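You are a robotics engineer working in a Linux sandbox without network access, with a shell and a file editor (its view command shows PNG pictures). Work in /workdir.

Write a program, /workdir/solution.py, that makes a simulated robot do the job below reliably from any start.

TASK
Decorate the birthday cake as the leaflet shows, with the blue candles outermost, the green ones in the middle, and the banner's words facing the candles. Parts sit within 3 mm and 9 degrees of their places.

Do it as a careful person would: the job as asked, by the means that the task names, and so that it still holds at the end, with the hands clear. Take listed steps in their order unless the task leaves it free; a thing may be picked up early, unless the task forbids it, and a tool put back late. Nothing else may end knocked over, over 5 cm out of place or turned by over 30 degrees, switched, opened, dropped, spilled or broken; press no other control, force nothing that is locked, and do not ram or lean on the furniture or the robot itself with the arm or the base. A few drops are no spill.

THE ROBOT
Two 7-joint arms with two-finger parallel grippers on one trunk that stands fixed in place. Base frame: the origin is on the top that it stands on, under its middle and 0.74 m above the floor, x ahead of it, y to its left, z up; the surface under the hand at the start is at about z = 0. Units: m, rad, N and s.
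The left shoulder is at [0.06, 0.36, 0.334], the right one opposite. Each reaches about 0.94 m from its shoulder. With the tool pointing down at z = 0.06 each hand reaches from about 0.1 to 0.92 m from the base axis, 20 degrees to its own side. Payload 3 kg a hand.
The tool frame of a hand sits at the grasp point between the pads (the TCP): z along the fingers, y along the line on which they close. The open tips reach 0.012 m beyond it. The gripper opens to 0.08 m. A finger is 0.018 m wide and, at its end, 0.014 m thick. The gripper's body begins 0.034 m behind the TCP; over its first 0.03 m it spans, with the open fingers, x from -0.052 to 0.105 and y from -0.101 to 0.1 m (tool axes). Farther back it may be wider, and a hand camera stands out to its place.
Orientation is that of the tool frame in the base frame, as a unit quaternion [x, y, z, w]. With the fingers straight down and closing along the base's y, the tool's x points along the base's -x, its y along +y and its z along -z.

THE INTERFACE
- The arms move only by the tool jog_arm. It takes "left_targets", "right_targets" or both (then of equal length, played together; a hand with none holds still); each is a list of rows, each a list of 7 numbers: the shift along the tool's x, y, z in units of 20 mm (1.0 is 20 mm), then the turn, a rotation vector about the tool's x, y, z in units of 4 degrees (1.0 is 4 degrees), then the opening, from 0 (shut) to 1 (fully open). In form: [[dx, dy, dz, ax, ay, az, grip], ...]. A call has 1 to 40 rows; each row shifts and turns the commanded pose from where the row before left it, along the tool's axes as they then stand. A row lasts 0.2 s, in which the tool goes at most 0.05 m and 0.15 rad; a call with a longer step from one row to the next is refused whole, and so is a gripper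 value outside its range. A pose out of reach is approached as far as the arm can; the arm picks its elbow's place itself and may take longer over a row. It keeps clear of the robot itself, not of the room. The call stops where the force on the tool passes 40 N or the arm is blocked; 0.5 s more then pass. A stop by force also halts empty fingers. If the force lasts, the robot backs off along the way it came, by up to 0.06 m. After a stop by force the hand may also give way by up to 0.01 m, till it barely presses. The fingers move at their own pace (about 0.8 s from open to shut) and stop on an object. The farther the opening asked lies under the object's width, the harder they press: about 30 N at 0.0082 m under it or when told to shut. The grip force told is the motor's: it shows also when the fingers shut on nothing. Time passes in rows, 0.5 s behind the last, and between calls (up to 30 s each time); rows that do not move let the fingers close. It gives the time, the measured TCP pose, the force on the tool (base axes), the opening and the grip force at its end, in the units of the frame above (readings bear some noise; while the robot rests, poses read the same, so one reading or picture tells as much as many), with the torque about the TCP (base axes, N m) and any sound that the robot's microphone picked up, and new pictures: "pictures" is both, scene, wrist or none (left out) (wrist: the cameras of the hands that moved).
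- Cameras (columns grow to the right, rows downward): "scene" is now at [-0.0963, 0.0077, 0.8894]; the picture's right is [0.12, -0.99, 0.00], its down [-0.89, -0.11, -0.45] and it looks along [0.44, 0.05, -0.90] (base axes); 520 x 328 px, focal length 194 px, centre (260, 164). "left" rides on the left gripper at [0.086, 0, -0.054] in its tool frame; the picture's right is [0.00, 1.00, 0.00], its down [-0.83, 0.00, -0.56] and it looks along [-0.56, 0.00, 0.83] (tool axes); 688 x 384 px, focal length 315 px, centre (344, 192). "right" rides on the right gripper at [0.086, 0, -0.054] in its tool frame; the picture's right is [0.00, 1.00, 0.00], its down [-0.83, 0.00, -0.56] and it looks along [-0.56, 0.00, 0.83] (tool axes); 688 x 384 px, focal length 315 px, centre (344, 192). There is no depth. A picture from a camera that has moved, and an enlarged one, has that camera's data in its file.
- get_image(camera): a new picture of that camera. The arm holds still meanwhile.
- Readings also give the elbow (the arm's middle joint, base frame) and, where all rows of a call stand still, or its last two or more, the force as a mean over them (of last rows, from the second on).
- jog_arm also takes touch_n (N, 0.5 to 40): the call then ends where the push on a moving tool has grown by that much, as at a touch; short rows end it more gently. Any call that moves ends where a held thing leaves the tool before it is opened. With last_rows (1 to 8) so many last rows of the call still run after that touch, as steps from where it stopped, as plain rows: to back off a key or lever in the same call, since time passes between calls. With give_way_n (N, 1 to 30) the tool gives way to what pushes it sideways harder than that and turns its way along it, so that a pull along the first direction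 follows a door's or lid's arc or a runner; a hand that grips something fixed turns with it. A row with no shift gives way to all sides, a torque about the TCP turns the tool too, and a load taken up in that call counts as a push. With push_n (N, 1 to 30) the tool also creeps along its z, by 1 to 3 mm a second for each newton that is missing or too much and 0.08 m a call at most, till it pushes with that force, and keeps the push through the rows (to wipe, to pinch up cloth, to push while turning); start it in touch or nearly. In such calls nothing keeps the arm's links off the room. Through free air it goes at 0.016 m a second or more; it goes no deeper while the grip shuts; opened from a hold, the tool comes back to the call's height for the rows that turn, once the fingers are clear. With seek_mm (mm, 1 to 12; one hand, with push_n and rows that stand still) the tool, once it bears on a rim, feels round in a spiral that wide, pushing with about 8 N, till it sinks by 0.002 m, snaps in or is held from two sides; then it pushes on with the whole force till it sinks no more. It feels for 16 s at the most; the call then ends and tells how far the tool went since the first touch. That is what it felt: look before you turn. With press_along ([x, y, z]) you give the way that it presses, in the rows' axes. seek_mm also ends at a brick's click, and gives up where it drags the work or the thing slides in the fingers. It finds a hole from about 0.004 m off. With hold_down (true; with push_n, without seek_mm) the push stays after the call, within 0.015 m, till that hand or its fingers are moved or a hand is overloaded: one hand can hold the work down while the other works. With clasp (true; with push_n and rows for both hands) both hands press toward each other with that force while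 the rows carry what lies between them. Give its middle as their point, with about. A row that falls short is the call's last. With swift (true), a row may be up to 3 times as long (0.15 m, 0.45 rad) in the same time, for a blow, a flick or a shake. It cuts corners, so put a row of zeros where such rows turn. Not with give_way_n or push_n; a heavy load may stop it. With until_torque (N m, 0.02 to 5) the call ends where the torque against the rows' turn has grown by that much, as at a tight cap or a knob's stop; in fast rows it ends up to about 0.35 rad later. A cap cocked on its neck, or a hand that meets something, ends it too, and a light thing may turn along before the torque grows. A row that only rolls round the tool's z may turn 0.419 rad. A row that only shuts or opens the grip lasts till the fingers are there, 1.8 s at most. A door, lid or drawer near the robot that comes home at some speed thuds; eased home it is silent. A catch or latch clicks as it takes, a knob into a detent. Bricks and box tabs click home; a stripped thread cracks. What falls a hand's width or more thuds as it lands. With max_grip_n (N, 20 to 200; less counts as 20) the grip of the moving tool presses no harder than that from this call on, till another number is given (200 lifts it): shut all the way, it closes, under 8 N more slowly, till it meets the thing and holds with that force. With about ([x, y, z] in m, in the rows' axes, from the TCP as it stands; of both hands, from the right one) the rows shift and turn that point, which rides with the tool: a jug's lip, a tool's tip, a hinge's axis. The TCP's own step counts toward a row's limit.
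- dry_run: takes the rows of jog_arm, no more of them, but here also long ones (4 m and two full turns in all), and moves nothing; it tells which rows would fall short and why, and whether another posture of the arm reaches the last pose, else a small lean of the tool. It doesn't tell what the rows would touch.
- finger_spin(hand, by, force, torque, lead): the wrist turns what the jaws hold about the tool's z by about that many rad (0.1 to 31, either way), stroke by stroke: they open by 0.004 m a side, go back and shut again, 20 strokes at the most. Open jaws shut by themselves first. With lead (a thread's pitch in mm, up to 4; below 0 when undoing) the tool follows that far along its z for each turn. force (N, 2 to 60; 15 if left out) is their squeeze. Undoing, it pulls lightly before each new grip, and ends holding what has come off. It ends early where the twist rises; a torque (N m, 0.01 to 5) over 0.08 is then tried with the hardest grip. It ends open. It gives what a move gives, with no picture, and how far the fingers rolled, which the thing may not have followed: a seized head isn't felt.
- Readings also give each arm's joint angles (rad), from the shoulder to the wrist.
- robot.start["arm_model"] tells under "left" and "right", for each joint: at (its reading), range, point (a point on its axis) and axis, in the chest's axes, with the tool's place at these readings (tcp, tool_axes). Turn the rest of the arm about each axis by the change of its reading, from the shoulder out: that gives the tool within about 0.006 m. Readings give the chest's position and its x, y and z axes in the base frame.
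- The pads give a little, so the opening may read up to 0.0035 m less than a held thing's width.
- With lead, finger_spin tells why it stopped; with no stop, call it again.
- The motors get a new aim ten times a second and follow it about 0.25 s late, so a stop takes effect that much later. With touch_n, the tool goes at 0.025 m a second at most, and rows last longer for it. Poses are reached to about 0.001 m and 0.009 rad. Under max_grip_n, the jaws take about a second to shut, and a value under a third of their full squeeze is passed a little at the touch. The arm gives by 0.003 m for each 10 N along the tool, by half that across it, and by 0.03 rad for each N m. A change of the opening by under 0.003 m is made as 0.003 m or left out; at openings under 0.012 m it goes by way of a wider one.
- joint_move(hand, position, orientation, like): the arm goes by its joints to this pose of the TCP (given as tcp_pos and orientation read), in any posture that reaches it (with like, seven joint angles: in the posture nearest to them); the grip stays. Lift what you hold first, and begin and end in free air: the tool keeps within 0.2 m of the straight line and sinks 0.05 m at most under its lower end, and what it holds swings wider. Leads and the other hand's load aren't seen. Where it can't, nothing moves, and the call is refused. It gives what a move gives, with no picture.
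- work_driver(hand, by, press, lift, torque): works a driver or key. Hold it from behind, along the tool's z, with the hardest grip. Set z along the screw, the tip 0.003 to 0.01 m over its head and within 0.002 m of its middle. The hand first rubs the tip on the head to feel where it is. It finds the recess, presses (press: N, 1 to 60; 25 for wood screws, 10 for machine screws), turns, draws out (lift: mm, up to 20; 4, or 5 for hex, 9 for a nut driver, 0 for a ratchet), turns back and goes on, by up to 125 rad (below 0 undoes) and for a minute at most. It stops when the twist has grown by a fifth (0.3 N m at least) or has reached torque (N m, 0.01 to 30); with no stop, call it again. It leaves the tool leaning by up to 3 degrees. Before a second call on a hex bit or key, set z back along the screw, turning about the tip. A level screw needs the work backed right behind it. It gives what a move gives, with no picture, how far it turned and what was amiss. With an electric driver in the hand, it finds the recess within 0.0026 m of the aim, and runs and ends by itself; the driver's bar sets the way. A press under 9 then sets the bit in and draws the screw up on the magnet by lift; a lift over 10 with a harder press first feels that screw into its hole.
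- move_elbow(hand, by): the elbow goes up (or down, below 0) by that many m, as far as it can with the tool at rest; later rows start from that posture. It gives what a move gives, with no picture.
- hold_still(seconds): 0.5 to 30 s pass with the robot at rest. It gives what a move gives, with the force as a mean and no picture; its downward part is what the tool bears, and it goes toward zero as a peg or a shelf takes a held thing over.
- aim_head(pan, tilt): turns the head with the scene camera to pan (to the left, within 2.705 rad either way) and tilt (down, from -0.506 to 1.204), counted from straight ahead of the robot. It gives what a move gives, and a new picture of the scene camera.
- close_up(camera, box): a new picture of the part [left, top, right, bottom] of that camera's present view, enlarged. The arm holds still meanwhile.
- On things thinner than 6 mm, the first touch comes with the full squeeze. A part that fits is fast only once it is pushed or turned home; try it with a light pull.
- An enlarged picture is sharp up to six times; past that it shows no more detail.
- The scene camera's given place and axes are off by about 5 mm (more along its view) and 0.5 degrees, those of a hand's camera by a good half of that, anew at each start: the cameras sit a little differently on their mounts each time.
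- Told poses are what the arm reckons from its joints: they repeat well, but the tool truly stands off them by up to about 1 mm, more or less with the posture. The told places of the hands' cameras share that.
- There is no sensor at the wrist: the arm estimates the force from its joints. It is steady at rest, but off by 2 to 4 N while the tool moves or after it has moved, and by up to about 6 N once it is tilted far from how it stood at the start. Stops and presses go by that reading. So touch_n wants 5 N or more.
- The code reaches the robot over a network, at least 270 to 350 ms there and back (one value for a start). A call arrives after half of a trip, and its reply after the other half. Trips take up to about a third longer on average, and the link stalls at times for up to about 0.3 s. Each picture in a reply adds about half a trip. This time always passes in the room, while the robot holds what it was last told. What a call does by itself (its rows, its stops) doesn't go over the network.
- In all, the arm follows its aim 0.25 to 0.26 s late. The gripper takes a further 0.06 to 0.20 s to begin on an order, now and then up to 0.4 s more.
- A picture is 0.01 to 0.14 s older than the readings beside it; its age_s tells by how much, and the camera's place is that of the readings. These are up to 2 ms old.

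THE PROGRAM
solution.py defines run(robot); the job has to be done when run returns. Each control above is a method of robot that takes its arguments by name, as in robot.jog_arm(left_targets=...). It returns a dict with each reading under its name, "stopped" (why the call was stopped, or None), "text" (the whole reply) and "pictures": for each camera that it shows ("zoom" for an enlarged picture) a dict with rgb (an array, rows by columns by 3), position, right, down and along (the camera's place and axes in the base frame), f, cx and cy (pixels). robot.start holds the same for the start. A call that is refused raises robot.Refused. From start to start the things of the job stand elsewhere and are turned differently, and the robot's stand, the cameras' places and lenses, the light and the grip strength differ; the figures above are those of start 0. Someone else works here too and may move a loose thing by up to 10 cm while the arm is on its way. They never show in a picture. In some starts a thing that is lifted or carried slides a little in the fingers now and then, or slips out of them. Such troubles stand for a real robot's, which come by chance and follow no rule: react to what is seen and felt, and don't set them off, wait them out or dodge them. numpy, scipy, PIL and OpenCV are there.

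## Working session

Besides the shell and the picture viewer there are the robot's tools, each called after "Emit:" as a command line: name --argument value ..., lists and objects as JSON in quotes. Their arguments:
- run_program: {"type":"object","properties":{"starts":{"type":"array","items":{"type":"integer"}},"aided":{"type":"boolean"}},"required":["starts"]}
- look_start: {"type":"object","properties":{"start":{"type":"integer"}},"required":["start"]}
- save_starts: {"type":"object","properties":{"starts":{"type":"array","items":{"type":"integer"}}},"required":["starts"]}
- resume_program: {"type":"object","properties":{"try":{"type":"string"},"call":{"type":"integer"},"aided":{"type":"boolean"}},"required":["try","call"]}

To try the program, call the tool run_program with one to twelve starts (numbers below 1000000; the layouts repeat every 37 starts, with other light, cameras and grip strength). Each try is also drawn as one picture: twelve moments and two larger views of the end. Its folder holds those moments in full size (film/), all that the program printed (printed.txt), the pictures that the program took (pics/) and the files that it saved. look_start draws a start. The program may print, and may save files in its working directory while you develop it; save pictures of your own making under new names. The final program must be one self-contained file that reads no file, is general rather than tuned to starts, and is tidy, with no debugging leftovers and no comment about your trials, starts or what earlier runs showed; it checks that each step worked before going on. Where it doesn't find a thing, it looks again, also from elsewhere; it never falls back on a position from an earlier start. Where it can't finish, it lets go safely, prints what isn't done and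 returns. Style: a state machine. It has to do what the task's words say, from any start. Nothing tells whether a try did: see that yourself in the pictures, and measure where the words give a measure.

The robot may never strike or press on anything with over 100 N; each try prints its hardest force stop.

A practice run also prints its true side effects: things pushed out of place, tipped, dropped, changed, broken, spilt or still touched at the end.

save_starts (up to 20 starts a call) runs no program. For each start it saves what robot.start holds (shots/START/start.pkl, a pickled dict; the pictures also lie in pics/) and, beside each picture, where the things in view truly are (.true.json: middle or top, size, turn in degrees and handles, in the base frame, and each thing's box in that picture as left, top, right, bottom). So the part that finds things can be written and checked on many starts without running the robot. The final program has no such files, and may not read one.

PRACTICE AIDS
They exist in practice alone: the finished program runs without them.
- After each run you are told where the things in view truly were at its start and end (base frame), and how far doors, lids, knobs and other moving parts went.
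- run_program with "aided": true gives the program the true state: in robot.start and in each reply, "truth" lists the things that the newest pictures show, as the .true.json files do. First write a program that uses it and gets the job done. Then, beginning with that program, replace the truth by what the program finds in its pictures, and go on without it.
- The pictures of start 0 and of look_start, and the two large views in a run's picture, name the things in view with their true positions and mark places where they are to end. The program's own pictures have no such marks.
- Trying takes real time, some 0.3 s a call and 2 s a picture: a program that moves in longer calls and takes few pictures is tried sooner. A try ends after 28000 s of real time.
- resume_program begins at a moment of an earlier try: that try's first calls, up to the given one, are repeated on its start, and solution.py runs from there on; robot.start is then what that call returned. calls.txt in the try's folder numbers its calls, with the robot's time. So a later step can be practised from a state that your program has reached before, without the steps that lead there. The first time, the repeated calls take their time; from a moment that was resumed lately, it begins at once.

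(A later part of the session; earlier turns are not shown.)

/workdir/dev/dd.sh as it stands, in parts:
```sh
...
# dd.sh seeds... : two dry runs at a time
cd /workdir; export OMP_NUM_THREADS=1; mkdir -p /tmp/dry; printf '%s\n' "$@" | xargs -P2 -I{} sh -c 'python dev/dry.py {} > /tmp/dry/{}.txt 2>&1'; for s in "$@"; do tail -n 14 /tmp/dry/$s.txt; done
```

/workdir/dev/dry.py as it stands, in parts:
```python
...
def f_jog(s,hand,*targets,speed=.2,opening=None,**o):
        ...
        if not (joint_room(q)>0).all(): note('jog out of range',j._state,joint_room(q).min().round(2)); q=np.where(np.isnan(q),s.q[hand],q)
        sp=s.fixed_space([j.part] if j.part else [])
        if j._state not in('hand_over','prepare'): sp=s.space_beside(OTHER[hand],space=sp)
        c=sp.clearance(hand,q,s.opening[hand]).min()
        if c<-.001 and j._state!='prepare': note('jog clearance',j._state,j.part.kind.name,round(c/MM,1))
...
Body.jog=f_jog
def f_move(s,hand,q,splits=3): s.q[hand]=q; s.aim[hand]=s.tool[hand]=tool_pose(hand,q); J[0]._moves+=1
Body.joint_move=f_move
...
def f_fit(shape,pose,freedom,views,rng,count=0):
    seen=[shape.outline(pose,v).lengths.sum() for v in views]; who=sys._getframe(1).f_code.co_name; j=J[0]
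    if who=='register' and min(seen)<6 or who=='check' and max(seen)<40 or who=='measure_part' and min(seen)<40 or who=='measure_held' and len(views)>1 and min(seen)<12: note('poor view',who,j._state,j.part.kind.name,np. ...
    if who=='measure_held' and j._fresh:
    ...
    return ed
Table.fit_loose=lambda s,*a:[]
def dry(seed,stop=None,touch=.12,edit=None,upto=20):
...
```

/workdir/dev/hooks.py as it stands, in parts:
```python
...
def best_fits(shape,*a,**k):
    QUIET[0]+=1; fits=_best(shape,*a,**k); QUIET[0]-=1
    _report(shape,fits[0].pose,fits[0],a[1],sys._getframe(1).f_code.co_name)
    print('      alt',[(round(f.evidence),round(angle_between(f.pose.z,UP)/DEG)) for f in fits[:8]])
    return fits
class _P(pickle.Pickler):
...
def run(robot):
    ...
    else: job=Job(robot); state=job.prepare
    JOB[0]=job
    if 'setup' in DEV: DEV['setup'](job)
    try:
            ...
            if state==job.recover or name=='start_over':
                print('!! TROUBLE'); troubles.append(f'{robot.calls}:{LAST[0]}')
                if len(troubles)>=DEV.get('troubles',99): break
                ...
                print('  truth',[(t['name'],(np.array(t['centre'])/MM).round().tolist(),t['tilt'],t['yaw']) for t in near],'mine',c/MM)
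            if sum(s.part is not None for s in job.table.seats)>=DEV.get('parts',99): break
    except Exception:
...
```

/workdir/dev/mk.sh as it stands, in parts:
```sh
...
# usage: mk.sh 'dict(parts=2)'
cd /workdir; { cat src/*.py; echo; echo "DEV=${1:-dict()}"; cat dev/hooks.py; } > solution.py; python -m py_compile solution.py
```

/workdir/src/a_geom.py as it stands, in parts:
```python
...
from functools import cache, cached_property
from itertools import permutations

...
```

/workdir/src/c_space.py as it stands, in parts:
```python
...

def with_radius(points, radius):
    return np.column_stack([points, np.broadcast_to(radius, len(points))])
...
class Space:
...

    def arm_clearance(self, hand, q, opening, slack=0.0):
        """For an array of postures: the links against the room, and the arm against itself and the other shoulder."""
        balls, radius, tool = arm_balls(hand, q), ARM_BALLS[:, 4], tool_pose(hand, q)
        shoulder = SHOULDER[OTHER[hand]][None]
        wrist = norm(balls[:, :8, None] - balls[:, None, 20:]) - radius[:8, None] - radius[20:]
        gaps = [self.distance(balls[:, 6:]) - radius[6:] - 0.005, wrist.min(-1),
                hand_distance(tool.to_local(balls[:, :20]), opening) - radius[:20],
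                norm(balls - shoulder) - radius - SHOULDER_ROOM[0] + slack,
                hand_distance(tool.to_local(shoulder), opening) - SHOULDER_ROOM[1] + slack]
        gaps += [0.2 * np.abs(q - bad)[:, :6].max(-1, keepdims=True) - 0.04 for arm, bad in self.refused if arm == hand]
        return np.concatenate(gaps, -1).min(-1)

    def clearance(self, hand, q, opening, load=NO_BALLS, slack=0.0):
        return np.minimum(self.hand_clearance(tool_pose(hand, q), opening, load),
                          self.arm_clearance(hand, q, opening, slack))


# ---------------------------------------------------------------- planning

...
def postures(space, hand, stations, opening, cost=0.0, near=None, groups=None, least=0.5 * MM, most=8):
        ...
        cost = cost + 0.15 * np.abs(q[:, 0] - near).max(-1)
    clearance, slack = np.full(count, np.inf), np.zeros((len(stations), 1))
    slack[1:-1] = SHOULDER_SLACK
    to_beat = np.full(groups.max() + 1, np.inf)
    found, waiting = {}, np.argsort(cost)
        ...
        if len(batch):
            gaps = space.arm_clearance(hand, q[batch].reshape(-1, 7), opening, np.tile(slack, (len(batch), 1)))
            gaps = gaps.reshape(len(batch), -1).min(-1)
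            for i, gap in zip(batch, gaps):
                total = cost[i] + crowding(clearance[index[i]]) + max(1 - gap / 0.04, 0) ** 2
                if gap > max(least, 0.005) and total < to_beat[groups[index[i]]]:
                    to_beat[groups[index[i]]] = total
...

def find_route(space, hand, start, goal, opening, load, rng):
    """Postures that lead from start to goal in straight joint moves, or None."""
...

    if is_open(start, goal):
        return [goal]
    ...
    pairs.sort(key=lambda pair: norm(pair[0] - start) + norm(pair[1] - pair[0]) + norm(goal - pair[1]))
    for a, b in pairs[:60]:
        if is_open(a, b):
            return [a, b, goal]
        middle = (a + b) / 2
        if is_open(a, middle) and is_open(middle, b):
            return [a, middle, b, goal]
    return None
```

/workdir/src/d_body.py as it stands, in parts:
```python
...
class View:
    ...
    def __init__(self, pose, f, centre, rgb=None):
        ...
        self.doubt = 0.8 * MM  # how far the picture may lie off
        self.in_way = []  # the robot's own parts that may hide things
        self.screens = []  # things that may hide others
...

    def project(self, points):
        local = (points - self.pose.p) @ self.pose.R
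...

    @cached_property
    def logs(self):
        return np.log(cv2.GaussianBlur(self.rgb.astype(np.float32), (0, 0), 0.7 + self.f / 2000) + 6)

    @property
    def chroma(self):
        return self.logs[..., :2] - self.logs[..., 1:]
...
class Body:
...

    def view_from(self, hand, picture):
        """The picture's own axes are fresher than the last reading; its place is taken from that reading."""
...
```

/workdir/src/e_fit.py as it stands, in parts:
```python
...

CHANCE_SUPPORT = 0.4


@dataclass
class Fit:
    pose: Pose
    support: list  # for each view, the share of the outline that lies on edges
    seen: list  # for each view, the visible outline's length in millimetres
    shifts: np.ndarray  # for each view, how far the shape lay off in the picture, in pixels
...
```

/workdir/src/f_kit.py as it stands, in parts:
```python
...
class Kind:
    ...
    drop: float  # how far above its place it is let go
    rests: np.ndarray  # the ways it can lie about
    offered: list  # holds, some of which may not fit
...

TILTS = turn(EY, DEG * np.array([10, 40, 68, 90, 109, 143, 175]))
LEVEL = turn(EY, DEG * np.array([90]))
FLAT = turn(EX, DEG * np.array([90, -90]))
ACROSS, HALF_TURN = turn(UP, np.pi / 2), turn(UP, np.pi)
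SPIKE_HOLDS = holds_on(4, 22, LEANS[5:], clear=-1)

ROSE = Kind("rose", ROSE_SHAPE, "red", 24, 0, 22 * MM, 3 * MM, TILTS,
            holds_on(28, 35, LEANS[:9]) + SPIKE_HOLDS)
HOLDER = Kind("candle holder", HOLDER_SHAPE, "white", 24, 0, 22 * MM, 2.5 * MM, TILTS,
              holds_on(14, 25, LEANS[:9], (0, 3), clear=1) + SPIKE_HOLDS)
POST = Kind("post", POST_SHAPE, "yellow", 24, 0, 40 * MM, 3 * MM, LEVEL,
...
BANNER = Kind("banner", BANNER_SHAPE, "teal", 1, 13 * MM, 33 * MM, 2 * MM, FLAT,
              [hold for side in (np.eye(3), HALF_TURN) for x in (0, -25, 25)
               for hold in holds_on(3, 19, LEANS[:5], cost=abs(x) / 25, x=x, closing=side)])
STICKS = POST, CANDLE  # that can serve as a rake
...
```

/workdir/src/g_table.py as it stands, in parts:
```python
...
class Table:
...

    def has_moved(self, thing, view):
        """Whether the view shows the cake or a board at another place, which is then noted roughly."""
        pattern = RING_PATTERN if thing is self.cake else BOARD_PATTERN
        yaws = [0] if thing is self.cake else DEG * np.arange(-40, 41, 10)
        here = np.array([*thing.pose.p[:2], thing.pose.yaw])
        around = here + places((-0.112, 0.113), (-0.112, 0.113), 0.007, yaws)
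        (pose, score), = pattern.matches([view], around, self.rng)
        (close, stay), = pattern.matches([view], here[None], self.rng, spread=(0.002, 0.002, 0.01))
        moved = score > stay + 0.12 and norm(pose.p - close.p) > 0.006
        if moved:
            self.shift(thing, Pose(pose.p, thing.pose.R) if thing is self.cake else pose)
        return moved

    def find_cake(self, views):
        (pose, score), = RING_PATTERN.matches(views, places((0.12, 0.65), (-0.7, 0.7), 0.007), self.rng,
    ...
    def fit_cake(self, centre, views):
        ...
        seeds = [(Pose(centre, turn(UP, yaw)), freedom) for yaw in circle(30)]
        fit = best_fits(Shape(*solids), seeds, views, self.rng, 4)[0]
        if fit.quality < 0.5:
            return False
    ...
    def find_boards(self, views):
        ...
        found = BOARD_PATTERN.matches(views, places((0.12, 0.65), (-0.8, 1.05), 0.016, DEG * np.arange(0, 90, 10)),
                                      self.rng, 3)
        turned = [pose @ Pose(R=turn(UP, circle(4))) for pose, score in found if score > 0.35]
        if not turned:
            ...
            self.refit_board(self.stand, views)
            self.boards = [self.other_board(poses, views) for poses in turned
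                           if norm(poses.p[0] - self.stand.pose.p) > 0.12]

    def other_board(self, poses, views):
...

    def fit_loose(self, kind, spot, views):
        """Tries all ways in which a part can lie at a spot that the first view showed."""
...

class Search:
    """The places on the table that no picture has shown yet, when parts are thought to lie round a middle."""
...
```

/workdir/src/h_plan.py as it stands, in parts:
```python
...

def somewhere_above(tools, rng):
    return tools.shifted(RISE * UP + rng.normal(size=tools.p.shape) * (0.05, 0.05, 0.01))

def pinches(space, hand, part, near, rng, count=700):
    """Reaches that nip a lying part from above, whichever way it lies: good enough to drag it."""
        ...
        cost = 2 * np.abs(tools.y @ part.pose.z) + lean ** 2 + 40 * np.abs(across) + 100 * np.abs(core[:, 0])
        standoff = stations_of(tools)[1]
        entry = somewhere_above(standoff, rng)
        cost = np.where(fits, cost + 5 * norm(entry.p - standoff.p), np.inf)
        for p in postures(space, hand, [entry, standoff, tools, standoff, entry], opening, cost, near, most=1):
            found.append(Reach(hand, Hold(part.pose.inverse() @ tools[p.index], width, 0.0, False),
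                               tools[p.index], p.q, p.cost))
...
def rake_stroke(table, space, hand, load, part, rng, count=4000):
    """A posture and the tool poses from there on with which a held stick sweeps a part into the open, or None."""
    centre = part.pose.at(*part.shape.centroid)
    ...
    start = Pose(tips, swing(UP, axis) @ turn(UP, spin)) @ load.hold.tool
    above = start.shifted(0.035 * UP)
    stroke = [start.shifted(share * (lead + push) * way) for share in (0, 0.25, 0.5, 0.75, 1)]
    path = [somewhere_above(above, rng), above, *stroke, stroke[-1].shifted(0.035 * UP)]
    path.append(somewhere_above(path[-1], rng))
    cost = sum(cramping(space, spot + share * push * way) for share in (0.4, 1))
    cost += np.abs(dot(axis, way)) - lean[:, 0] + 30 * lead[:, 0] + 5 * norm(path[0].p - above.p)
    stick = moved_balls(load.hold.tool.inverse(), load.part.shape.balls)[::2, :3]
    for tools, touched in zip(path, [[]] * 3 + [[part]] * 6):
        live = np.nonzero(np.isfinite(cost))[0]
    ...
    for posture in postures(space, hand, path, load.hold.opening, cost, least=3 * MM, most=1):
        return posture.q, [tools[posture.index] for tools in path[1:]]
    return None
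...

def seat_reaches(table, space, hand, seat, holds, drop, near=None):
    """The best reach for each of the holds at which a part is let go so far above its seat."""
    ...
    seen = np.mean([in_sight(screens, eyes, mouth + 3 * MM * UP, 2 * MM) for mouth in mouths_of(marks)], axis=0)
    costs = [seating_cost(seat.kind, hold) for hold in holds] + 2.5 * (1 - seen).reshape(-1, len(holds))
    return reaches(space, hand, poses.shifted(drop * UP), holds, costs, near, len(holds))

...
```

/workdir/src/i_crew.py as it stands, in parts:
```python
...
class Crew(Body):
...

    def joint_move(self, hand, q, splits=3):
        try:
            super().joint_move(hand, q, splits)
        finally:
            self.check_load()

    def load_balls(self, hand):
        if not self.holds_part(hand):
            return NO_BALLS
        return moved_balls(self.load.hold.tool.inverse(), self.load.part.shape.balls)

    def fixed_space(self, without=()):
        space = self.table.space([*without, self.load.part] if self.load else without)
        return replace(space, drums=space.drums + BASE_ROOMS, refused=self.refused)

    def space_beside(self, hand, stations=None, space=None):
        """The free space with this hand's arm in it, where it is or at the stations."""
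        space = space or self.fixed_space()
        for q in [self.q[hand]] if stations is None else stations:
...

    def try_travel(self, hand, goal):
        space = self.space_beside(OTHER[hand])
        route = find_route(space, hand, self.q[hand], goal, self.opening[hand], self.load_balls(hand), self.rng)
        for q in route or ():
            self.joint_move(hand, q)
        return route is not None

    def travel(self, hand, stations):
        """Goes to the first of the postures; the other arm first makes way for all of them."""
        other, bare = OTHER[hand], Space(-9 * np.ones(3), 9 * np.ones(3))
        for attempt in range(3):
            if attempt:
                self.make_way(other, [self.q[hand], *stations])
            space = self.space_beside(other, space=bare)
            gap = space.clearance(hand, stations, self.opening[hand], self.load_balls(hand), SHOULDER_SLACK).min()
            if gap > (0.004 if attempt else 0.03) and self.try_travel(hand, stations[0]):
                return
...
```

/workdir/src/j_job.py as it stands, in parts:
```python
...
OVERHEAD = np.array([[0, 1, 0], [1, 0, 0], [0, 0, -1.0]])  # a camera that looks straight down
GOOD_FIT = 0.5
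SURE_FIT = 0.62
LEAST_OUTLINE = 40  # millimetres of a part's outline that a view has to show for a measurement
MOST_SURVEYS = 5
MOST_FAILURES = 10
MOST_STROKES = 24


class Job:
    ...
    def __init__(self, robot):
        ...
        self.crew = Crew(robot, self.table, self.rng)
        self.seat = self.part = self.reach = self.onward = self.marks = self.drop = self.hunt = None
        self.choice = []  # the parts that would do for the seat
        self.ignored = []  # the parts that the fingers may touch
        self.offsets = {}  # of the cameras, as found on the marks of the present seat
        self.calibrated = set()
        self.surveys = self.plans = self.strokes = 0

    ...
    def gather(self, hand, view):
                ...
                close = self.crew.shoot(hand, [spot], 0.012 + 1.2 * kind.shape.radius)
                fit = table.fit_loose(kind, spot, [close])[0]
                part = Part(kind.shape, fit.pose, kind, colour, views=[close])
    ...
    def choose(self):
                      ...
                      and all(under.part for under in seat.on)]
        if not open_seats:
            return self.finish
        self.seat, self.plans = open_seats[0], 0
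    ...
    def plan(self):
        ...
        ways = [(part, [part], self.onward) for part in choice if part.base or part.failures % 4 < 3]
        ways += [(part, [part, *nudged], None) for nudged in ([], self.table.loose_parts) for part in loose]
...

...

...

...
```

```bash
cd /workdir; python - <<'E'
exec(open('dev/ed.py').read())
between('c_space.py','    def arm_clearance','# ---------------------------------------------------------------- planning','''    def arm_clearance(self, hand, q, opening, slack=0.0):
        """For an array of postures: the links against the room, and the arm against itself and the other shoulder."""
        balls, radius, tool = arm_balls(hand, q), ARM_BALLS[:, 4], tool_pose(hand, q)
        wrist = norm(balls[:, :8, None] - balls[:, None, 20:]) - radius[:8, None] - radius[20:]
        gaps = [self.distance(balls[:, 6:]) - radius[6:] - 0.005, wrist.min(-1),
                hand_distance(tool.to_local(balls[:, :20]), opening) - radius[:20]]
        gaps += [0.2 * np.abs(q - bad)[:, :6].max(-1, keepdims=True) - 0.04 for arm, bad in self.refused if arm == hand]
        return np.minimum(np.concatenate(gaps, -1).min(-1), shoulder_gap(hand, balls, tool) + slack)

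    def clearance(self, hand, q, opening, load=NO_BALLS, slack=0.0):
        return np.minimum(self.hand_clearance(tool_pose(hand, q), opening, load),
                          self.arm_clearance(hand, q, opening, slack))


''')
sub('c_space.py','''def with_radius(''','''def shoulder_gap(hand, balls, tool):
    """How far an arm keeps out of the room round the other shoulder that joint moves have to leave."""
    shoulder = SHOULDER[OTHER[hand]][None]
    links = (norm(balls - shoulder) - ARM_BALLS[:, 4]).min(-1) - SHOULDER_ROOM[0]
    return np.minimum(links, hand_distance(tool.to_local(shoulder), FULL_OPENING)[..., 0] - SHOULDER_ROOM[1])


def with_radius(''',
'''    clearance, slack = np.full(count, np.inf), np.zeros((len(stations), 1))
    slack[1:-1] = SHOULDER_SLACK
''','''    clearance, slack = np.full(count, np.inf), SHOULDER_SLACK * (len(stations) > 3)
''','''            gaps = space.arm_clearance(hand, q[batch].reshape(-1, 7), opening, np.tile(slack, (len(batch), 1)))
            gaps = gaps.reshape(len(batch), -1).min(-1)
            for i, gap in zip(batch, gaps):
                total = cost[i] + crowding(clearance[index[i]]) + max(1 - gap / 0.04, 0) ** 2
''','''            gaps = space.arm_clearance(hand, q[batch].reshape(-1, 7), opening, slack).reshape(len(batch), -1).min(-1)
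            inside = shoulder_gap(hand, arm_balls(hand, q[batch, 0]), stations[0][index[batch]]) < 0
            for i, gap, detour in zip(batch, gaps, inside):
                total = cost[i] + crowding(clearance[index[i]]) + max(1 - gap / 0.04, 0) ** 2 + 0.7 * detour
''')
between('c_space.py','def find_route','''    if is_open(start, goal):''','''def doorway(space, hand, q, opening, load, rng, count=250):
    """The posture itself or, if joint moves may not get there, one from which a straight line leads to it."""
    tool = tool_pose(hand, q)
    if shoulder_gap(hand, arm_balls(hand, q), tool) > 0:
        return q
    shifts = 0.06 * (rng.normal(size=(count, 3)) + unit(tool.p - SHOULDER[OTHER[hand]]) + 0.5 * UP)
    least = min(space.clearance(hand, q[None], opening, load, SHOULDER_SLACK)[0] - MM, 0.004)
    ends = joints_for(hand, tool.shifted(shifts), twist_of(hand, q))
    usable = np.nonzero(joint_room(ends) > JOINT_ROOM)[0]
    if not len(usable):
        return None
    gaps = np.minimum(space.clearance(hand, ends[usable], opening, load), 0.03)
    for i in sorted(np.nonzero(gaps > 0.008)[0], key=lambda i: norm(shifts[usable[i]]) - 3 * gaps[i])[:40]:
        line = joints_for(hand, tool.shifted(np.linspace(0, shifts[usable[i]], 12)), twist_of(hand, q))
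        if (joint_room(line) > 0).all() and space.clearance(hand, line, opening, load, SHOULDER_SLACK).min() > least:
            return line[-1]
    return None


def pieces(hand, start, goal):
    """Postures on a joint move, so close together that the tool keeps near the straight lines between them."""
    path = tool_pose(hand, np.linspace(start, goal, 15)).p
    chord = np.linspace(path[0], path[-1], len(path))
    if norm(path - chord).max() < 0.15 and path[:, 2].min() > chord[:, 2].min() - 0.035:
        return [goal]
    return pieces(hand, start, (start + goal) / 2) + pieces(hand, (start + goal) / 2, goal)


def find_route(space, hand, start, goal, opening, load, rng):
    """Postures that lead from start to goal in straight joint moves, or None."""
    ends = np.array([start, goal])
    end_tools = tool_pose(hand, ends)
    end_gaps = space.clearance(hand, ends, opening, load)

    def is_clear(q):
        tools = tool_pose(hand, q)
        away = np.array([norm(tools.p - p) for p in end_tools.p])
        need = np.minimum((end_gaps[:, None] - MM + 0.1 * away).min(0), TRAVEL_CLEARANCE)
        return space.clearance(hand, q, opening, load) >= need

    def is_open(a, b):
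        q = np.linspace(a, b, 3 + int(np.abs((b - a) * [2, 2, 2, 2, 1, 1, 0.5]).max() / 0.05))
        return is_clear(q[::5]).all() and is_clear(q).all()

''')
sub('c_space.py','''    for a, b in pairs[:60]:
        if is_open(a, b):
            return [a, b, goal]
        middle = (a + b) / 2
        if is_open(a, middle) and is_open(middle, b):
            return [a, middle, b, goal]
    return None
''','''    return next(([a, b, goal] for a, b in pairs[:80] if is_open(a, b)), None)
''')
between('d_body.py','    def joint_move','    def view_from','''    def joint_move(self, hand, q, splits=3):
        """Goes straight to a posture; a move that is refused as a whole is made in pieces. Returns its success."""
        target = tool_pose(hand, q)
        try:
            reply = self.robot.joint_move(hand=hand, position=as_list(target.p), like=as_list(q),
                                          orientation=as_list(Rotation.from_matrix(target.R).as_quat()))
        except self.robot.Refused:
            if not splits:
                self.refused.append((hand, q))
                return False
            return all(self.joint_move(hand, piece, splits - 1) for piece in ((self.q[hand] + q) / 2, q))
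        self.read(reply)
        self.aim[hand] = self.tool[hand] if reply["stopped"] else target
        if reply["stopped"]:
            raise Trouble(f"the {hand} arm was stopped on its way: {reply['stopped']}")
        return True

''')
sub('i_crew.py','            super().joint_move(hand, q, splits)','            return super().joint_move(hand, q, splits)')
between('i_crew.py','    def try_travel','    def travel','''    def try_travel(self, hand, goal):
        """Goes to the posture if there is a way past the other arm as it stands. Returns its success."""
        space, burden = self.space_beside(OTHER[hand]), (self.opening[hand], self.load_balls(hand))
        leave, enter = (doorway(space, hand, q, *burden, self.rng) for q in (self.q[hand], goal))
        if enter is None:
            return False
        if leave is not None and leave is not self.q[hand]:
            self.steer(hand, tool_pose(hand, leave), speed=0.1)
        route = find_route(space, hand, self.q[hand], enter, *burden, self.rng)
        if not (route and all(self.joint_move(hand, piece) for q in route for piece in pieces(hand, self.q[hand], q))):
            return False
        if enter is not goal and self.steer(hand, tool_pose(hand, goal), speed=0.1):
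            raise Trouble(f"the {hand} arm was stopped on its way")
        return True

''')
sub('i_crew.py','''        for attempt in range(3):
            if attempt:
                self.make_way(other, [self.q[hand], *stations])
''','''        for attempt in range(4):
            if attempt:
                self.make_way(other, [self.q[hand], *stations])
            if attempt == 3:
                self.make_way(hand)
''','''        return replace(space, drums=space.drums + BASE_ROOMS, refused=self.refused)''','''        return replace(space, drums=space.drums + BASE_ROOMS, refused=self.refused[-3:])''')
# no displaced entries any more
between('h_plan.py','def somewhere_above','def pinches','')
sub('h_plan.py','''        standoff = stations_of(tools)[1]
        entry = somewhere_above(standoff, rng)
        cost = np.where(fits, cost + 5 * norm(entry.p - standoff.p), np.inf)
        for p in postures(space, hand, [entry, standoff, tools, standoff, entry], opening, cost, near, most=1):
''','''        stations = [*stations_of(tools)[:3], stations_of(tools)[1]]
        for p in postures(space, hand, stations, opening, np.where(fits, cost, np.inf), near, most=1):
''','''    path = [somewhere_above(above, rng), above, *stroke, stroke[-1].shifted(0.035 * UP)]
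    path.append(somewhere_above(path[-1], rng))
''','''    path = [start.shifted(LIFT * UP), *stroke, stroke[-1].shifted(0.035 * UP)]
''','''    above = start.shifted(0.035 * UP)
''','',' + 30 * lead[:, 0] + 5 * norm(path[0].p - above.p)',' + 30 * lead[:, 0]','[[]] * 3 + [[part]] * 6','[[]] * 2 + [[part]] * 5',
'''        return posture.q, [tools[posture.index] for tools in path[1:]]''','''        return posture.q, [tools[posture.index] for tools in stroke]''',
'A posture and the tool poses from there on with which','Postures and tool poses with which')
sub('j_job.py','''        stations, (above, *sweep, up, away) = stroke
        crew.travel(hand, stations)
        crew.steer(hand, above, speed=0.1)
        if crew.steer(hand, *sweep, speed=0.025, touch_n=BUMP_FORCE):
            up, away = crew.tool[hand].shifted(0.035 * UP), crew.tool[hand].shifted(LIFT * UP)
        crew.steer(hand, up, speed=0.1)
        self.forget(part)
        self.gather(hand, crew.shoot(hand))
        crew.steer(hand, away, speed=0.1)
''','''        stations, sweep = stroke
        crew.travel(hand, stations)
        crew.steer(hand, *sweep, speed=0.025, touch_n=BUMP_FORCE)
        self.forget(part)
        crew.steer(hand, crew.tool[hand].shifted(0.035 * UP), speed=0.1)
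        self.gather(hand, crew.shoot(hand))
''')
# kit
sub('f_kit.py','''[hold for side in (np.eye(3), HALF_TURN) for x in (0, -25, 25)
               for hold in holds_on(3, 19, LEANS[:5], cost=abs(x) / 25, x=x, closing=side)])''','''[hold for side in (np.eye(3), HALF_TURN) for x in (0, -14, 14, -28, 28)
               for hold in holds_on(3, 22.5, LEANS[:7], cost=abs(x) / 25, x=x, closing=side)])''',
'holds_on(4, 22, LEANS[5:], clear=-1)','holds_on(4, 20.5, LEANS[5:], clear=-1)',
'''TILTS = turn(EY, DEG * np.array([10, 40, 68, 90, 109, 143, 175]))
LEVEL = turn(EY, DEG * np.array([90]))
FLAT = turn(EX, DEG * np.array([90, -90]))
''','''LEVEL, FLAT = {90: 0}, {90: 0, -90: 0}
''','3 * MM, TILTS,\n            holds_on(28','3 * MM, {68: 0, 143: 0, 179: 0, 105: 12},\n            holds_on(28',
'2.5 * MM, TILTS,\n              holds_on(14','2.5 * MM, {68: 0, 110: 0, 179: 5, 8: 12, 40: 12, 143: 12},\n              holds_on(14',
'''    rests: np.ndarray  # the ways it can lie about''','''    rests: dict  # the tilts at which it can lie about, in degrees, each with how odd that would be''',
'''    @cached_property
    def holds(self):''','''    def oddness(self, pose):
        """How unlikely it is that the part lies so tilted."""
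        tilt = angle_between(pose.z, UP) / DEG
        return min(odd + ((tilt - abs(rest)) / 6) ** 2 for rest, odd in self.rests.items())

    @cached_property
    def holds(self):''')
between('g_table.py','    def fit_loose','class Search','''    def loose_freedom(self, kind, pose, shift, tilt):
        """A part next to an edge may lean on it, and so lie higher."""
        around = pose.at(*kind.shape.centroid) + 0.016 * heading(circle(12))
        return part_freedom(kind, pose, shift, 5 * MM if np.ptp(self.ground(around)) else 0.6 * MM, tilt)

    def fit_loose(self, kind, spot, views, rivals=()):
        """The likeliest fit out of all ways in which a part can lie at a spot that the first view showed."""
        level, fits = self.ground(spot[None])[0], list(rivals)
        for tilt in kind.rests:
            rest, seeds = turn(EX, tilt * DEG), []
            height = level - ((kind.shape.corners - kind.shape.centroid) @ rest.T)[:, 2].min()
            centre = views[0].on_level(views[0].project(spot), height)
            for axes in turn(UP, circle(4 + int(14 * abs(np.sin(tilt * DEG))))) @ rest:
                pose = Pose(centre - axes @ kind.shape.centroid, axes)
                seeds.append((pose, self.loose_freedom(kind, pose, 0.15 * kind.shape.radius, 7 * DEG)))
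            fits += best_fits(kind.shape, seeds, views, self.rng, 2)
        return max(fits, key=lambda fit: fit.evidence - kind.oddness(fit.pose))


''')
between('g_table.py','    def has_moved','    def find_cake','''    def has_moved(self, thing, view):
        """Whether the view ought to show the cake or a board well, but does not show it in its place."""
        pattern = RING_PATTERN if thing is self.cake else BOARD_PATTERN
        seen = np.all([view.without(thing).shows(thing.pose.to_world(side), 3 * MM) for side in (pattern.on, pattern.off)],
                      axis=0)
        if seen.mean() < 0.4:
            return False
        shown = Pattern(pattern.colour, pattern.on[seen], pattern.off[seen])
        here = np.array([[*thing.pose.p[:2], thing.pose.yaw]])
        return shown.matches([view], here, self.rng, spread=(0.002, 0.002, 0.01))[0][1] < 0.25

''')
sub('g_table.py','''                                      self.rng, 3)
''','''                                      self.rng, 4)
''','''            self.boards = [self.other_board(poses, views) for poses in turned
                           if norm(poses.p[0] - self.stand.pose.p) > 0.12]
''','''            boards = [self.other_board(poses, views) for poses in turned if norm(poses.p[0] - self.stand.pose.p) > 0.12]
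            self.boards = boards + [old for old in self.boards if all(norm(old.pose.p - b.pose.p) > 0.12 for b in boards)]
''')
sub('j_job.py','fit = table.fit_loose(kind, spot, [close])[0]','fit = table.fit_loose(kind, spot, [close])',
'''            freedom = part_freedom(kind, part.pose, 2.5 * MM, 0.5 * MM, 5 * DEG)
''','''            freedom = self.table.loose_freedom(kind, part.pose, 2.5 * MM, 5 * DEG)
''','''        if fit.support[0] < 0.7 and not part.base:
            spot = part.pose.at(*part.shape.centroid)
            fit = max([fit, *self.table.fit_loose(kind, spot, views + earlier)], key=lambda fit: fit.evidence)
''','''        if not part.base and (min(fit.support[:len(views)]) < 0.8 or kind.oddness(fit.pose) > 3):
            fit = self.table.fit_loose(kind, part.pose.at(*part.shape.centroid), views + earlier, [fit])
''','if norm(crew.tool[hand].p - tool.p) < 3 * MM:','if norm(crew.tool[hand].p - tool.p) < 5 * MM:')
E
cat > dev/t_l1.py <<'E'
exec(open('/workdir/dev/st.py').read())
bad=n=0; t0=time.time(); E=[]
for s in map(int,sys.argv[1:]):
    try: T=survey(s)[1]
    except Exception: continue
    seen=set()
    for f in sorted(glob.glob(f'/workdir/runs/017_start{s}/states/*'))[:3]:
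        t=load(f).table
        for p in t.loose_parts:
            key=tuple((p.middle/.02).round()); 
            if key in seen or not p.views: continue
            seen.add(key); tr=min(T,key=lambda x:norm(x['centre']-p.middle))
            if norm(tr['centre']-p.middle)>.02: continue
            v=p.views[0]; spot=p.pose.at(*p.shape.centroid)+t.rng.normal(size=3)*(.002,.002,0)
            fit=t.fit_loose(p.kind,spot,[v.without(p)]); tilt=angle_between(fit.pose.z,UP)/DEG; d=(fit.pose.at(*p.shape.middle)-tr['centre'])/MM; n+=1
            E.append(abs(tilt-tr['tilt']))
            if abs(tilt-tr['tilt'])>10: bad+=1; print(s,p.kind.name,tr['centre'],tr['tilt'],'old',round(angle_between(p.pose.z,UP)/DEG),'new',round(tilt),round(fit.quality,2),d.round(1))
print(n,bad,np.median(E),time.time()-t0)
E
export OMP_NUM_THREADS=1; (python dev/t_l1.py 0 3 4 6 > /tmp/o1 2>&1 &  python dev/t_l1.py 8 9 11 13 18 > /tmp/o2 2>&1; wait; cat /tmp/o1 /tmp/o2)
```

```text
35 0 0.4984553828503948 75.54553031921387
46 0 0.8660893322662702 103.03491282463074
```

```bash
cd /workdir; python - <<'E'
import re,glob,collections,numpy as np
D=collections.defaultdict(list)
for f in glob.glob('runs/017_start*/log.txt'):
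    for l in open(f):
        m=re.search(r'check (\w+(?: holder)?) q=\S+ sup=\[(.*?)\] seen=\[(.*?)\].*at=\[(.*?)\] tilt=(\S+)',l)
        if m: D[m[1]].append((max(map(float,m[2].split(','))),min(map(float,m[2].split(','))),min(map(float,m[3].split(','))),float(m[4].split()[2]),float(m[5])))
for k,v in D.items():
    v=np.array(v); print(k,len(v),'maxsup',v[:,0].min(),'minsup',np.sort(v[:,1])[:4],'seen',np.sort(v[:,2])[:4],'z',np.sort(v[:,3])[[0,1,len(v)//2,-2,-1]],'tilt',v[:,4].max())
E
```

```text
rose 33 maxsup 0.77 minsup [0.   0.72 0.73 0.74] seen [ 0. 83. 84. 85.] z [85.2 85.2 85.9 86.6 86.6] tilt 2.3
post 20 maxsup 0.75 minsup [0.72 0.73 0.73 0.74] seen [ 12.  45.  45. 128.] z [ 82.   83.3 123.2 124.  124.2] tilt 2.1
banner 6 maxsup 0.72 minsup [0.6  0.63 0.67 0.72] seen [243. 252. 253. 262.] z [164.2 164.9 165.4 165.8 166.1] tilt 2.5
star 12 maxsup 0.62 minsup [0.52 0.58 0.58 0.67] seen [117. 123. 124. 124.] z [203.1 203.4 204.5 205.2 205.3] tilt 2.9
candle holder 17 maxsup 0.85 minsup [0.   0.8  0.81 0.81] seen [ 0. 60. 62. 64.] z [82.7 82.8 83.3 83.6 83.7] tilt 1.3
```

```bash
cd /workdir; cat >> src/i_crew.py <<'E'


class Gauge:
    """Views of a seat from the working hand's camera and from the free hand's, which is moved about for it."""

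    def __init__(self, crew, seat, reach):
        self.crew, self.seat, self.reach, self.observer = crew, seat, reach, OTHER[reach.hand]
        self.marks, self.found = crew.table.marks(seat), []
        self.latest = {}  # the last view of each camera, from which the next one takes its offset

    @property
    def mouths(self):
        return mouths_of(self.marks)

    def move_observer(self, tool, part, others):
        """To where the seat shows beside the working hand at this tool pose, from another side than the others."""
        crew, reach, mouths, is_hole = self.crew, self.reach, self.mouths, not self.seat.on
        points = np.concatenate([mouths + rise * UP for rise in (0.002, 0.008, 0.018 if is_hole else -0.006)])
        screens = crew.table.screens([part, *self.marks]) + crew.arm_screens(reach.hand, reach.q[2])[1:]
        screens.append(Thing(hand_shape(round(crew.opening[reach.hand], 3)), tool))
        eyes = crew.eyes_round(mouths.mean(0), (0.15, 0.42), (17, 58) if is_hole else (8, 45), 2000)
        sights = mouths.mean(0) - eyes
        cost = 5 * np.max([dot(unit(sights), unit(mouths.mean(0) - other)) ** 2 for other in others], axis=0)
        cost += 4 * norm(sights) + 2 * (unit(sights)[:, 2] + (0.5 if is_hole else 0.35)) ** 2
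        cost += 8 * ~in_sight(screens, eyes, points[0], 2.5 * MM)
        space = crew.space_beside(reach.hand, reach.q[1:])
        self.latest.pop(self.observer, None)
        for attempt in range(2):
            if attempt:
                crew.make_way(self.observer, reach.q[1:])
            for posture in crew.lookouts(self.observer, space, points, eyes, screens, cost, 4):
                if crew.try_travel(self.observer, posture.q[0]):
                    return
        raise Trouble(f"the {self.observer} camera gets no view of the seat")

    def view(self, hand, points):
        view, earlier = self.crew.shoot(hand, points), self.latest.get(hand)
        if earlier and earlier.offset.any():
            view.shift(earlier.offset, 0.4 * MM)
        self.latest[hand] = view
        return view

    def register(self, views):
        """Finds the seat's marks, and shifts the views till they agree on them. Tells which show which mark."""
        shown = []
        for mark in self.marks:
            shift, tilt = (0.3 * MM, 0.4 * DEG) if mark in self.found else (2.5 * MM, 1.5 * DEG)
            turns = [tilt * mark.pose.x, tilt * mark.pose.y] if self.seat.on else []
            freedom = Freedom(mouths_of([mark])[0], [shift * EX, shift * EY, 0.4 * shift * UP], turns)
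            clear = [view.without(mark, self.crew.table.base_of(self.seat)) for view in views]
            fit = fit_pose(mark.shape, mark.pose, freedom, clear, self.crew.rng, 2500)
            shown.append(fit.borne_out(20 if self.seat.on else 8))
            if shown[-1].any():
                mark.pose = fit.pose
                self.found.append(mark)
            for view, pixels in compress(zip(views, fit.shifts), shown[-1]):
                view.shift(-view.pose.R[:, :2] @ pixels / view.scale_at(mark.middle), 0.08 * MM)
        for view in views:
            if not view.offset.any():
                view.doubt = 2 * MM
        return np.array(shown)

    def spread(self, views, shown):
        """The sine of the widest angle between views that show a mark, for the mark that is worst off."""
        sights = unit(np.array([view.pose.p for view in views]) - self.mouths.mean(0))
        sines = norm(np.cross(sights[:, None], sights))
        return min(sines[np.ix_(good, good)].max(initial=0) for good in shown)
E
python - <<'E'
exec(open('/workdir/dev/ed.py').read())
sub('d_body.py','''        self.in_way = []''','''        self.offset = np.zeros(3)  # by which its place has been corrected
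        self.in_way = []''','''    def project(self, points):''','''    def shift(self, offset, doubt):
        self.pose, self.offset, self.doubt = self.pose.shifted(offset), self.offset + offset, doubt

    def project(self, points):''')
sub('e_fit.py','''CHANCE_SUPPORT = 0.4
''','''CHANCE_SUPPORT = 0.4
GOOD_FIT = 0.5
SURE_FIT = 0.62
LEAST_OUTLINE = 40  # millimetres of a part's outline that a view has to show for a measurement
''','''    support: list''','''    support: np.ndarray''','''    seen: list''','''    seen: np.ndarray''','''    @property
    def evidence(self):''','''    def borne_out(self, length=LEAST_OUTLINE):
        """Which of the views bear the fit out, along at least so many millimetres."""
        return (self.support > GOOD_FIT) & (self.seen > length)

    @property
    def evidence(self):''')
sub('j_job.py','''GOOD_FIT = 0.5
SURE_FIT = 0.62
LEAST_OUTLINE = 40  # millimetres of a part's outline that a view has to show for a measurement
MOST_SURVEYS = 5
MOST_FAILURES = 10
''','''MOST_SURVEYS = 5
MOST_FAILURES = 14
MOST_DRAGS = 40
MOST_REVIEWS = 3
''','self.onward = self.marks = self.drop','self.onward = self.gauge = self.drop',
'''        self.offsets = {}  # of the cameras, as found on the marks of the present seat
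''','','self.surveys = self.plans = self.strokes = 0','self.surveys = self.plans = self.drags = self.strokes = self.alarms = self.reviews = 0',
'''        if not open_seats:
            return self.finish''','''        if not open_seats:
            return self.review''',
'''        ways += [(part, [part, *nudged], None) for nudged in ([], self.table.loose_parts) for part in loose]
''','''        if self.drags < MOST_DRAGS:
            ways += [(part, [part, *nudged], None) for nudged in ([], self.table.loose_parts) for part in loose]
''','''        self.seat.failures += 1
        return self.let_go(opening)''','''        self.drags += 1
        return self.let_go(opening)''',
'if table.has_moved(thing, wide):','if self.alarms < 2 and table.has_moved(thing, wide):',
'''            if fit.quality > (SURE_FIT if slide == 1 else 0.4):
                crew.note_grasp(fit.pose)
                return
''','''            if fit.quality > (SURE_FIT if slide == 1 else 0.4):
                crew.note_grasp(fit.pose)
                return fit
''','''        for self.drop in kind.drop + self.seat.sink * np.array([0, 0.1, 0.2]):
            found = seat_reaches(table, crew.fixed_space(), hand, self.seat, [crew.load.hold], self.drop, crew.q[hand])
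            if found and found[0].cost < self.onward[OTHER[hand]].min() + PASS_COST + 1.5:
''','''        whims = self.rng.uniform(0, 0.5, (kind.turns, 1)) * self.seat.failures
        for self.drop in kind.drop + self.seat.sink * np.array([0, 0.1, 0.2]):
            found = seat_reaches(table, crew.fixed_space(), hand, self.seat, [crew.load.hold], self.drop, whims)
            if found and found[0].cost < self.onward[OTHER[hand]].min() + PASS_COST + 1.5:
''')
sub('h_plan.py','def seat_reaches(table, space, hand, seat, holds, drop, near=None):','def seat_reaches(table, space, hand, seat, holds, drop, whims=0.0):',
'''+ 2.5 * (1 - seen).reshape(-1, len(holds))
    return reaches(space, hand, poses.shifted(drop * UP), holds, costs, near, len(holds))''','''+ 1.5 * (1 - seen).reshape(-1, len(holds))
    return reaches(space, hand, poses.shifted(drop * UP), holds, costs + whims, None, len(holds))''')
between('j_job.py','    def post_observer','    def tool_for','''    def sight(self, least_spread):
        """Measures the held part against its seat; the free hand goes on till both are seen from enough sides."""
        gauge, part = self.gauge, self.crew.carried()
        lower_end = part.pose.to_world(part.shape.corners[part.shape.corners[:, 2] < 0.07])
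        points = np.concatenate([lower_end, gauge.mouths, gauge.mouths - (0.02 if self.seat.on else 0) * UP])
        views = [gauge.view(self.reach.hand, points)]
        for place in range(4):
            if place:
                gauge.move_observer(self.tool_for(self.seat.sink + HOVER), part, [view.pose.p for view in views[1:]])
            views.append(gauge.view(gauge.observer, points))
            shown = gauge.register(views)
            if shown.any(1).all() and gauge.spread(views, shown & self.measure_held(views).borne_out(15)) >= least_spread:
                return
        raise Trouble(f"the seat of {self.seat} is not to be made out")

''')
between('j_job.py','    def align','    def recover','''    def align(self):
        """Lines the part up just above its seat."""
        crew, table, part, hand = self.crew, self.table, self.part, self.reach.hand
        gauge = self.gauge = Gauge(crew, self.seat, self.reach)
        crew.travel(hand, self.reach.q[::-1])
        hover = self.tool_for(self.seat.sink + HOVER)
        gauge.move_observer(hover, part, [hover.at(*CAMERA_MOUNT.p)])
        if self.alarms < 2 and any(table.has_moved(table.base_of(self.seat), crew.shoot(hand)) for hand in HANDS):
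            return self.start_over
        for attempt in range(5):
            self.sight(0.5 if attempt else 0.0)
            tool = self.tool_for(self.seat.sink + HOVER)
            miss = (tool @ crew.load.hold.tool.inverse()).p - part.pose.p
            if attempt and norm(miss) < 2.5 * MM and tool.gap_to(crew.tool[hand])[1] < 3 * DEG:
                return self.insert
            if crew.steer(hand, *([] if attempt else [tool.shifted(0.015 * UP)]), tool, speed=0.08):
                break
        raise Trouble(f"the {part.kind.name} does not come to rest over its seat")

    def insert(self):
        """Lowers the part gently, and lets go just short of the end."""
        crew, kind, sink, hand = self.crew, self.part.kind, self.seat.sink, self.reach.hand
        for _ in range(3):
            tool = self.tool_for(sink + 2.5 * MM)
            if norm((tool.p - crew.tool[hand].p)[:2]) > 0.25 * MM:
                crew.steer(hand, tool, speed=0.02)
        above, inside, home = (self.tool_for(height) for height in (sink + 0.02, sink - 4 * MM, self.drop))
        crew.steer(hand, inside, speed=0.005, touch_n=TOUCH_FORCE)
        for _ in range(3):
            if crew.tool[hand].p[2] < inside.p[2] + 2.5 * MM and crew.tool[hand].p[2] > home.p[2] + 1.5 * MM:
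                crew.steer(hand, home, speed=0.012, touch_n=TOUCH_FORCE)
        short = crew.tool[hand].p[2] - home.p[2]
        if short > 0.45 * (sink - self.drop):
            crew.steer(hand, above, speed=0.04)
            raise Trouble(f"the {kind.name} does not go in")
        part, opening, crew.load = crew.carried(), crew.load.hold.opening, None
        part.pose, part.base = part.pose.shifted(-(short + self.drop) * UP), self.table.base_of(self.seat)
        crew.jog(hand, opening=opening)
        crew.steer(hand, stations_of(crew.tool[hand])[1], speed=0.08)
        return self.check

    def fit_seated(self, part, views):
        mouth = part.pose.at(0, 0, part.kind.mouth + part.kind.sink)
        freedom = part_freedom(part.kind, part.pose, 0.7 * MM, 3 * MM, 2.5 * DEG, 5 * DEG, mouth)
        return fit_pose(part.shape, part.pose, freedom, [view.without(part) for view in views], self.rng, 2500)

    def check(self):
        """Makes sure that the part stands in its seat."""
        part, gauge, hand = self.part, self.gauge, self.reach.hand
        points = part.corners[part.corners[:, 2] > part.base.corners[:, 2].max()]
        views = [gauge.view(hand, points)]
        for place in range(3):
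            if place:
                gauge.move_observer(self.crew.tool[hand], part, [view.pose.p for view in views[1:]])
            views.append(gauge.view(gauge.observer, points))
            fit = self.fit_seated(part, views)
            if fit.borne_out().sum() > (place < 2):
                break
        else:
            raise Lost(part, "has not stayed in its seat")
        part.pose, seat = fit.pose, self.table.seat_pose(self.seat, gauge.marks)
        if (fit.pose.p - seat.p) @ seat.z > 3.3 * MM or angle_between(fit.pose.z, UP) > 8 * DEG:
            raise Trouble(f"{self.seat} has not gone home")
        self.seat.part, self.alarms = part, 0
        print(f"{self.seat} is in place")
        return self.choose

    def review(self):
        """Looks the cake over. A part that two views do not show where they should has to be found anew."""
        crew, table = self.crew, self.table
        self.reviews += 1
        misses = {seat: 0 for seat in table.seats if seat.part and self.reviews <= MOST_REVIEWS}
        earlier = [table.cake.middle]
        while misses and len(earlier) < 6:
            parts = [seat.part for seat in misses]
            points = np.array([part.pose.at(0, 0, 0.8 * part.shape.corners[:, 2].max()) for part in parts])
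            eyes = crew.eyes_round(points.mean(0), (0.27, 0.4), (25, 55))
            cost = 4 * np.exp(-(norm(eyes[:, None] - np.array(earlier)) / 0.2) ** 2).sum(1)
            hand = crew.look_at(points, eyes, cost, parts)
            view = crew.shoot(hand, np.concatenate([part.corners for part in parts]))
            earlier.append(view.pose.p)
            view.doubt = 1.5 * MM
            for seat in list(misses):
                fit = self.fit_seated(seat.part, [view])
                misses[seat] += fit.seen[0] > LEAST_OUTLINE
                if fit.borne_out().all():
                    del misses[seat]
        gone = [seat for seat in misses if misses[seat] > 1]
        for seat in gone:
            print(f"{seat} has left its seat")
            self.forget(seat.part)
            seat.part = None
        return self.choose if gone else self.finish

    # ------------------------------------------------------------ trouble, and the end

    def start_over(self):
        print("something has been moved")
        self.alarms += 1
        return self.survey

''')
sub('j_job.py','self.table.seat_pose(self.seat, self.marks)','self.table.seat_pose(self.seat, self.gauge.marks)')
between('j_job.py','    def finish','def run','''    def finish(self):
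        """Lets go of what is held, takes the hands clear and tells what is not done."""
        for _ in range(3):
            if self.crew.load:
                self.step(self.put_down)
        for hand in HANDS:
            self.step(partial(self.crew.make_way, hand))
        for seat in self.table.seats:
            if not seat.part:
                print(f"not done: {seat}")


''')
sub('dev/hooks.py',"""print('!! TROUBLE');""","""print('!! TROUBLE'); _save(job,f'states/{robot.calls:04d}_trouble.pkl');""","    JOB[0]=job\n","    JOB[0]=job; os.makedirs('states',exist_ok=True)\n",
"    _report(shape,fits[0].pose,fits[0],a[1],sys._getframe(1).f_code.co_name)\n    print('      alt',[(round(f.evidence),round(angle_between(f.pose.z,UP)/DEG)) for f in fits[:8]])\n    return fits",
"""    if not QUIET[0]: _report(shape,fits[0].pose,fits[0],a[1],sys._getframe(1).f_code.co_name)
    return fits
_loose=Table.fit_loose
def _fl(s,kind,spot,views,rivals=()):
    QUIET[0]+=1; fit=_loose(s,kind,spot,views,rivals); QUIET[0]-=1; _report(kind.shape,fit.pose,fit,views,'fit_loose'); return fit
Table.fit_loose=_fl
_m=Pattern.matches
def _ma(s,*a,**k):
    r=_m(s,*a,**k)
    if sys._getframe(1).f_code.co_name=='has_moved': print(f'  stay {s.colour} {len(s.on)} {r[0][1]:.2f}')
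    return r
Pattern.matches=_ma""",">=DEV.get('parts',99)",">=DEV.get('parts',99)")
sub('dev/dry.py',"J[0]._moves+=1","J[0]._moves+=1; return True","Table.fit_loose=lambda s,*a:[]","Table.fit_loose=lambda s,k,p,v,r:r[0]",
"if who=='register' and min(seen)<6 or who=='check' and max(seen)<40 or who=='measure_part' and min(seen)<40 or who=='measure_held' and len(views)>1 and min(seen)<12:","if who=='register' and len(views)>3 or who=='fit_seated' and len(views)>2:",
"s.fixed_space([j.part] if j.part else [])","s.fixed_space([j.part,*j.ignored] if j.part else [])","c=sp.clearance(hand,q,s.opening[hand]).min()","c=sp.clearance(hand,q,s.opening[hand],slack=SHOULDER_SLACK).min()")
E
head -20 src/a_geom.py; sed -i 's/from functools import \(.*\)/from functools import \1, partial/; s/from itertools import permutations/from itertools import compress, permutations/' src/a_geom.py; (time dev/dd.sh 017_start13@0272:0:1 017_start4@0239:0:1 017_start5@0227:0:1 017_start1@0111:0:1 017_start0@0331:0:3  017_start2@$(ls runs/017_start2/states | tail -1 | cut -c1-4):0:20 ) 2>&1 | cut -c1-200
```

```text
"""Decorates the birthday cake as its leaflet shows.

The order is the leaflet's: roses and posts, banner, stars, candle holders, candles.
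Loose parts are picked up by the spike and passed to the other hand, which takes the head.
Each part is lined up with its seat in the cameras of both hands before it is lowered.
Lengths are in metres and angles in radians, in the robot's base frame unless said otherwise.
"""
from copy import copy
from dataclasses import dataclass, field, replace
from functools import cache, cached_property
from itertools import permutations

import cv2
import numpy as np
from scipy.spatial import ConvexHull
from scipy.spatial.transform import Rotation

MM = 0.001
DEG = np.pi / 180
EX, EY, UP = np.eye(3)
Traceback (most recent call last):
  File "/workdir/dev/dry.py", line 108, in <module>
    dry(a if '@' in a else int(a),edit=skip(int(lo)),upto=int(hi))
    ~~~^^^^^^^^^^^^^^^^^^^^^^^^^^^^^^^^^^^^^^^^^^^^^^^^^^^^^^^^^^^
  File "/workdir/dev/dry.py", line 94, in dry
    nxt=j.step(state); T[name]=T.get(name,0)+time.process_time()-t0; n[name]=n.get(name,0)+1
  File "/workdir/dev/_all.py", line 2061, in step
    return state()
  File "/workdir/dev/_all.py", line 2189, in plan
    if self.drags < MOST_DRAGS:
       ^^^^^^^^^^
AttributeError: 'Job' object has no attribute 'drags'. Did you mean: 'drag'?
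Traceback (most recent call last):
  File "/workdir/dev/dry.py", line 108, in <module>
    dry(a if '@' in a else int(a),edit=skip(int(lo)),upto=int(hi))
    ~~~^^^^^^^^^^^^^^^^^^^^^^^^^^^^^^^^^^^^^^^^^^^^^^^^^^^^^^^^^^^
  File "/workdir/dev/dry.py", line 94, in dry
    nxt=j.step(state); T[name]=T.get(name,0)+time.process_time()-t0; n[name]=n.get(name,0)+1
  File "/workdir/dev/_all.py", line 2061, in step
    return state()
  File "/workdir/dev/_all.py", line 2189, in plan
    if self.drags < MOST_DRAGS:
       ^^^^^^^^^^
AttributeError: 'Job' object has no attribute 'drags'. Did you mean: 'drag'?
Traceback (most recent call last):
  File "/workdir/dev/dry.py", line 108, in <module>
    dry(a if '@' in a else int(a),edit=skip(int(lo)),upto=int(hi))
    ~~~^^^^^^^^^^^^^^^^^^^^^^^^^^^^^^^^^^^^^^^^^^^^^^^^^^^^^^^^^^^
  File "/workdir/dev/dry.py", line 94, in dry
    nxt=j.step(state); T[name]=T.get(name,0)+time.process_time()-t0; n[name]=n.get(name,0)+1
  File "/workdir/dev/_all.py", line 2061, in step
    return state()
  File "/workdir/dev/_all.py", line 2189, in plan
    if self.drags < MOST_DRAGS:
       ^^^^^^^^^^
AttributeError: 'Job' object has no attribute 'drags'. Did you mean: 'drag'?
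Traceback (most recent call last):
  File "/workdir/dev/dry.py", line 108, in <module>
    dry(a if '@' in a else int(a),edit=skip(int(lo)),upto=int(hi))
    ~~~^^^^^^^^^^^^^^^^^^^^^^^^^^^^^^^^^^^^^^^^^^^^^^^^^^^^^^^^^^^
  File "/workdir/dev/dry.py", line 94, in dry
    nxt=j.step(state); T[name]=T.get(name,0)+time.process_time()-t0; n[name]=n.get(name,0)+1
  File "/workdir/dev/_all.py", line 2061, in step
    return state()
  File "/workdir/dev/_all.py", line 2189, in plan
    if self.drags < MOST_DRAGS:
       ^^^^^^^^^^
AttributeError: 'Job' object has no attribute 'drags'. Did you mean: 'drag'?
Traceback (most recent call last):
  File "/workdir/dev/dry.py", line 108, in <module>
    dry(a if '@' in a else int(a),edit=skip(int(lo)),upto=int(hi))
    ~~~^^^^^^^^^^^^^^^^^^^^^^^^^^^^^^^^^^^^^^^^^^^^^^^^^^^^^^^^^^^
  File "/workdir/dev/dry.py", line 94, in dry
    nxt=j.step(state); T[name]=T.get(name,0)+time.process_time()-t0; n[name]=n.get(name,0)+1
  File "/workdir/dev/_all.py", line 2061, in step
    return state()
  File "/workdir/dev/_all.py", line 2189, in plan
    if self.drags < MOST_DRAGS:
       ^^^^^^^^^^
AttributeError: 'Job' object has no attribute 'drags'. Did you mean: 'drag'?
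Traceback (most recent call last):
  File "/workdir/dev/dry.py", line 108, in <module>
    dry(a if '@' in a else int(a),edit=skip(int(lo)),upto=int(hi))
    ~~~^^^^^^^^^^^^^^^^^^^^^^^^^^^^^^^^^^^^^^^^^^^^^^^^^^^^^^^^^^^
  File "/workdir/dev/dry.py", line 94, in dry
    nxt=j.step(state); T[name]=T.get(name,0)+time.process_time()-t0; n[name]=n.get(name,0)+1
  File "/workdir/dev/_all.py", line 2061, in step
    return state()
  File "/workdir/dev/_all.py", line 2189, in plan
    if self.drags < MOST_DRAGS:
       ^^^^^^^^^^
AttributeError: 'Job' object has no attribute 'drags'. Did you mean: 'drag'?

real	0m11.848s
user	0m18.156s
sys	0m1.257s
```

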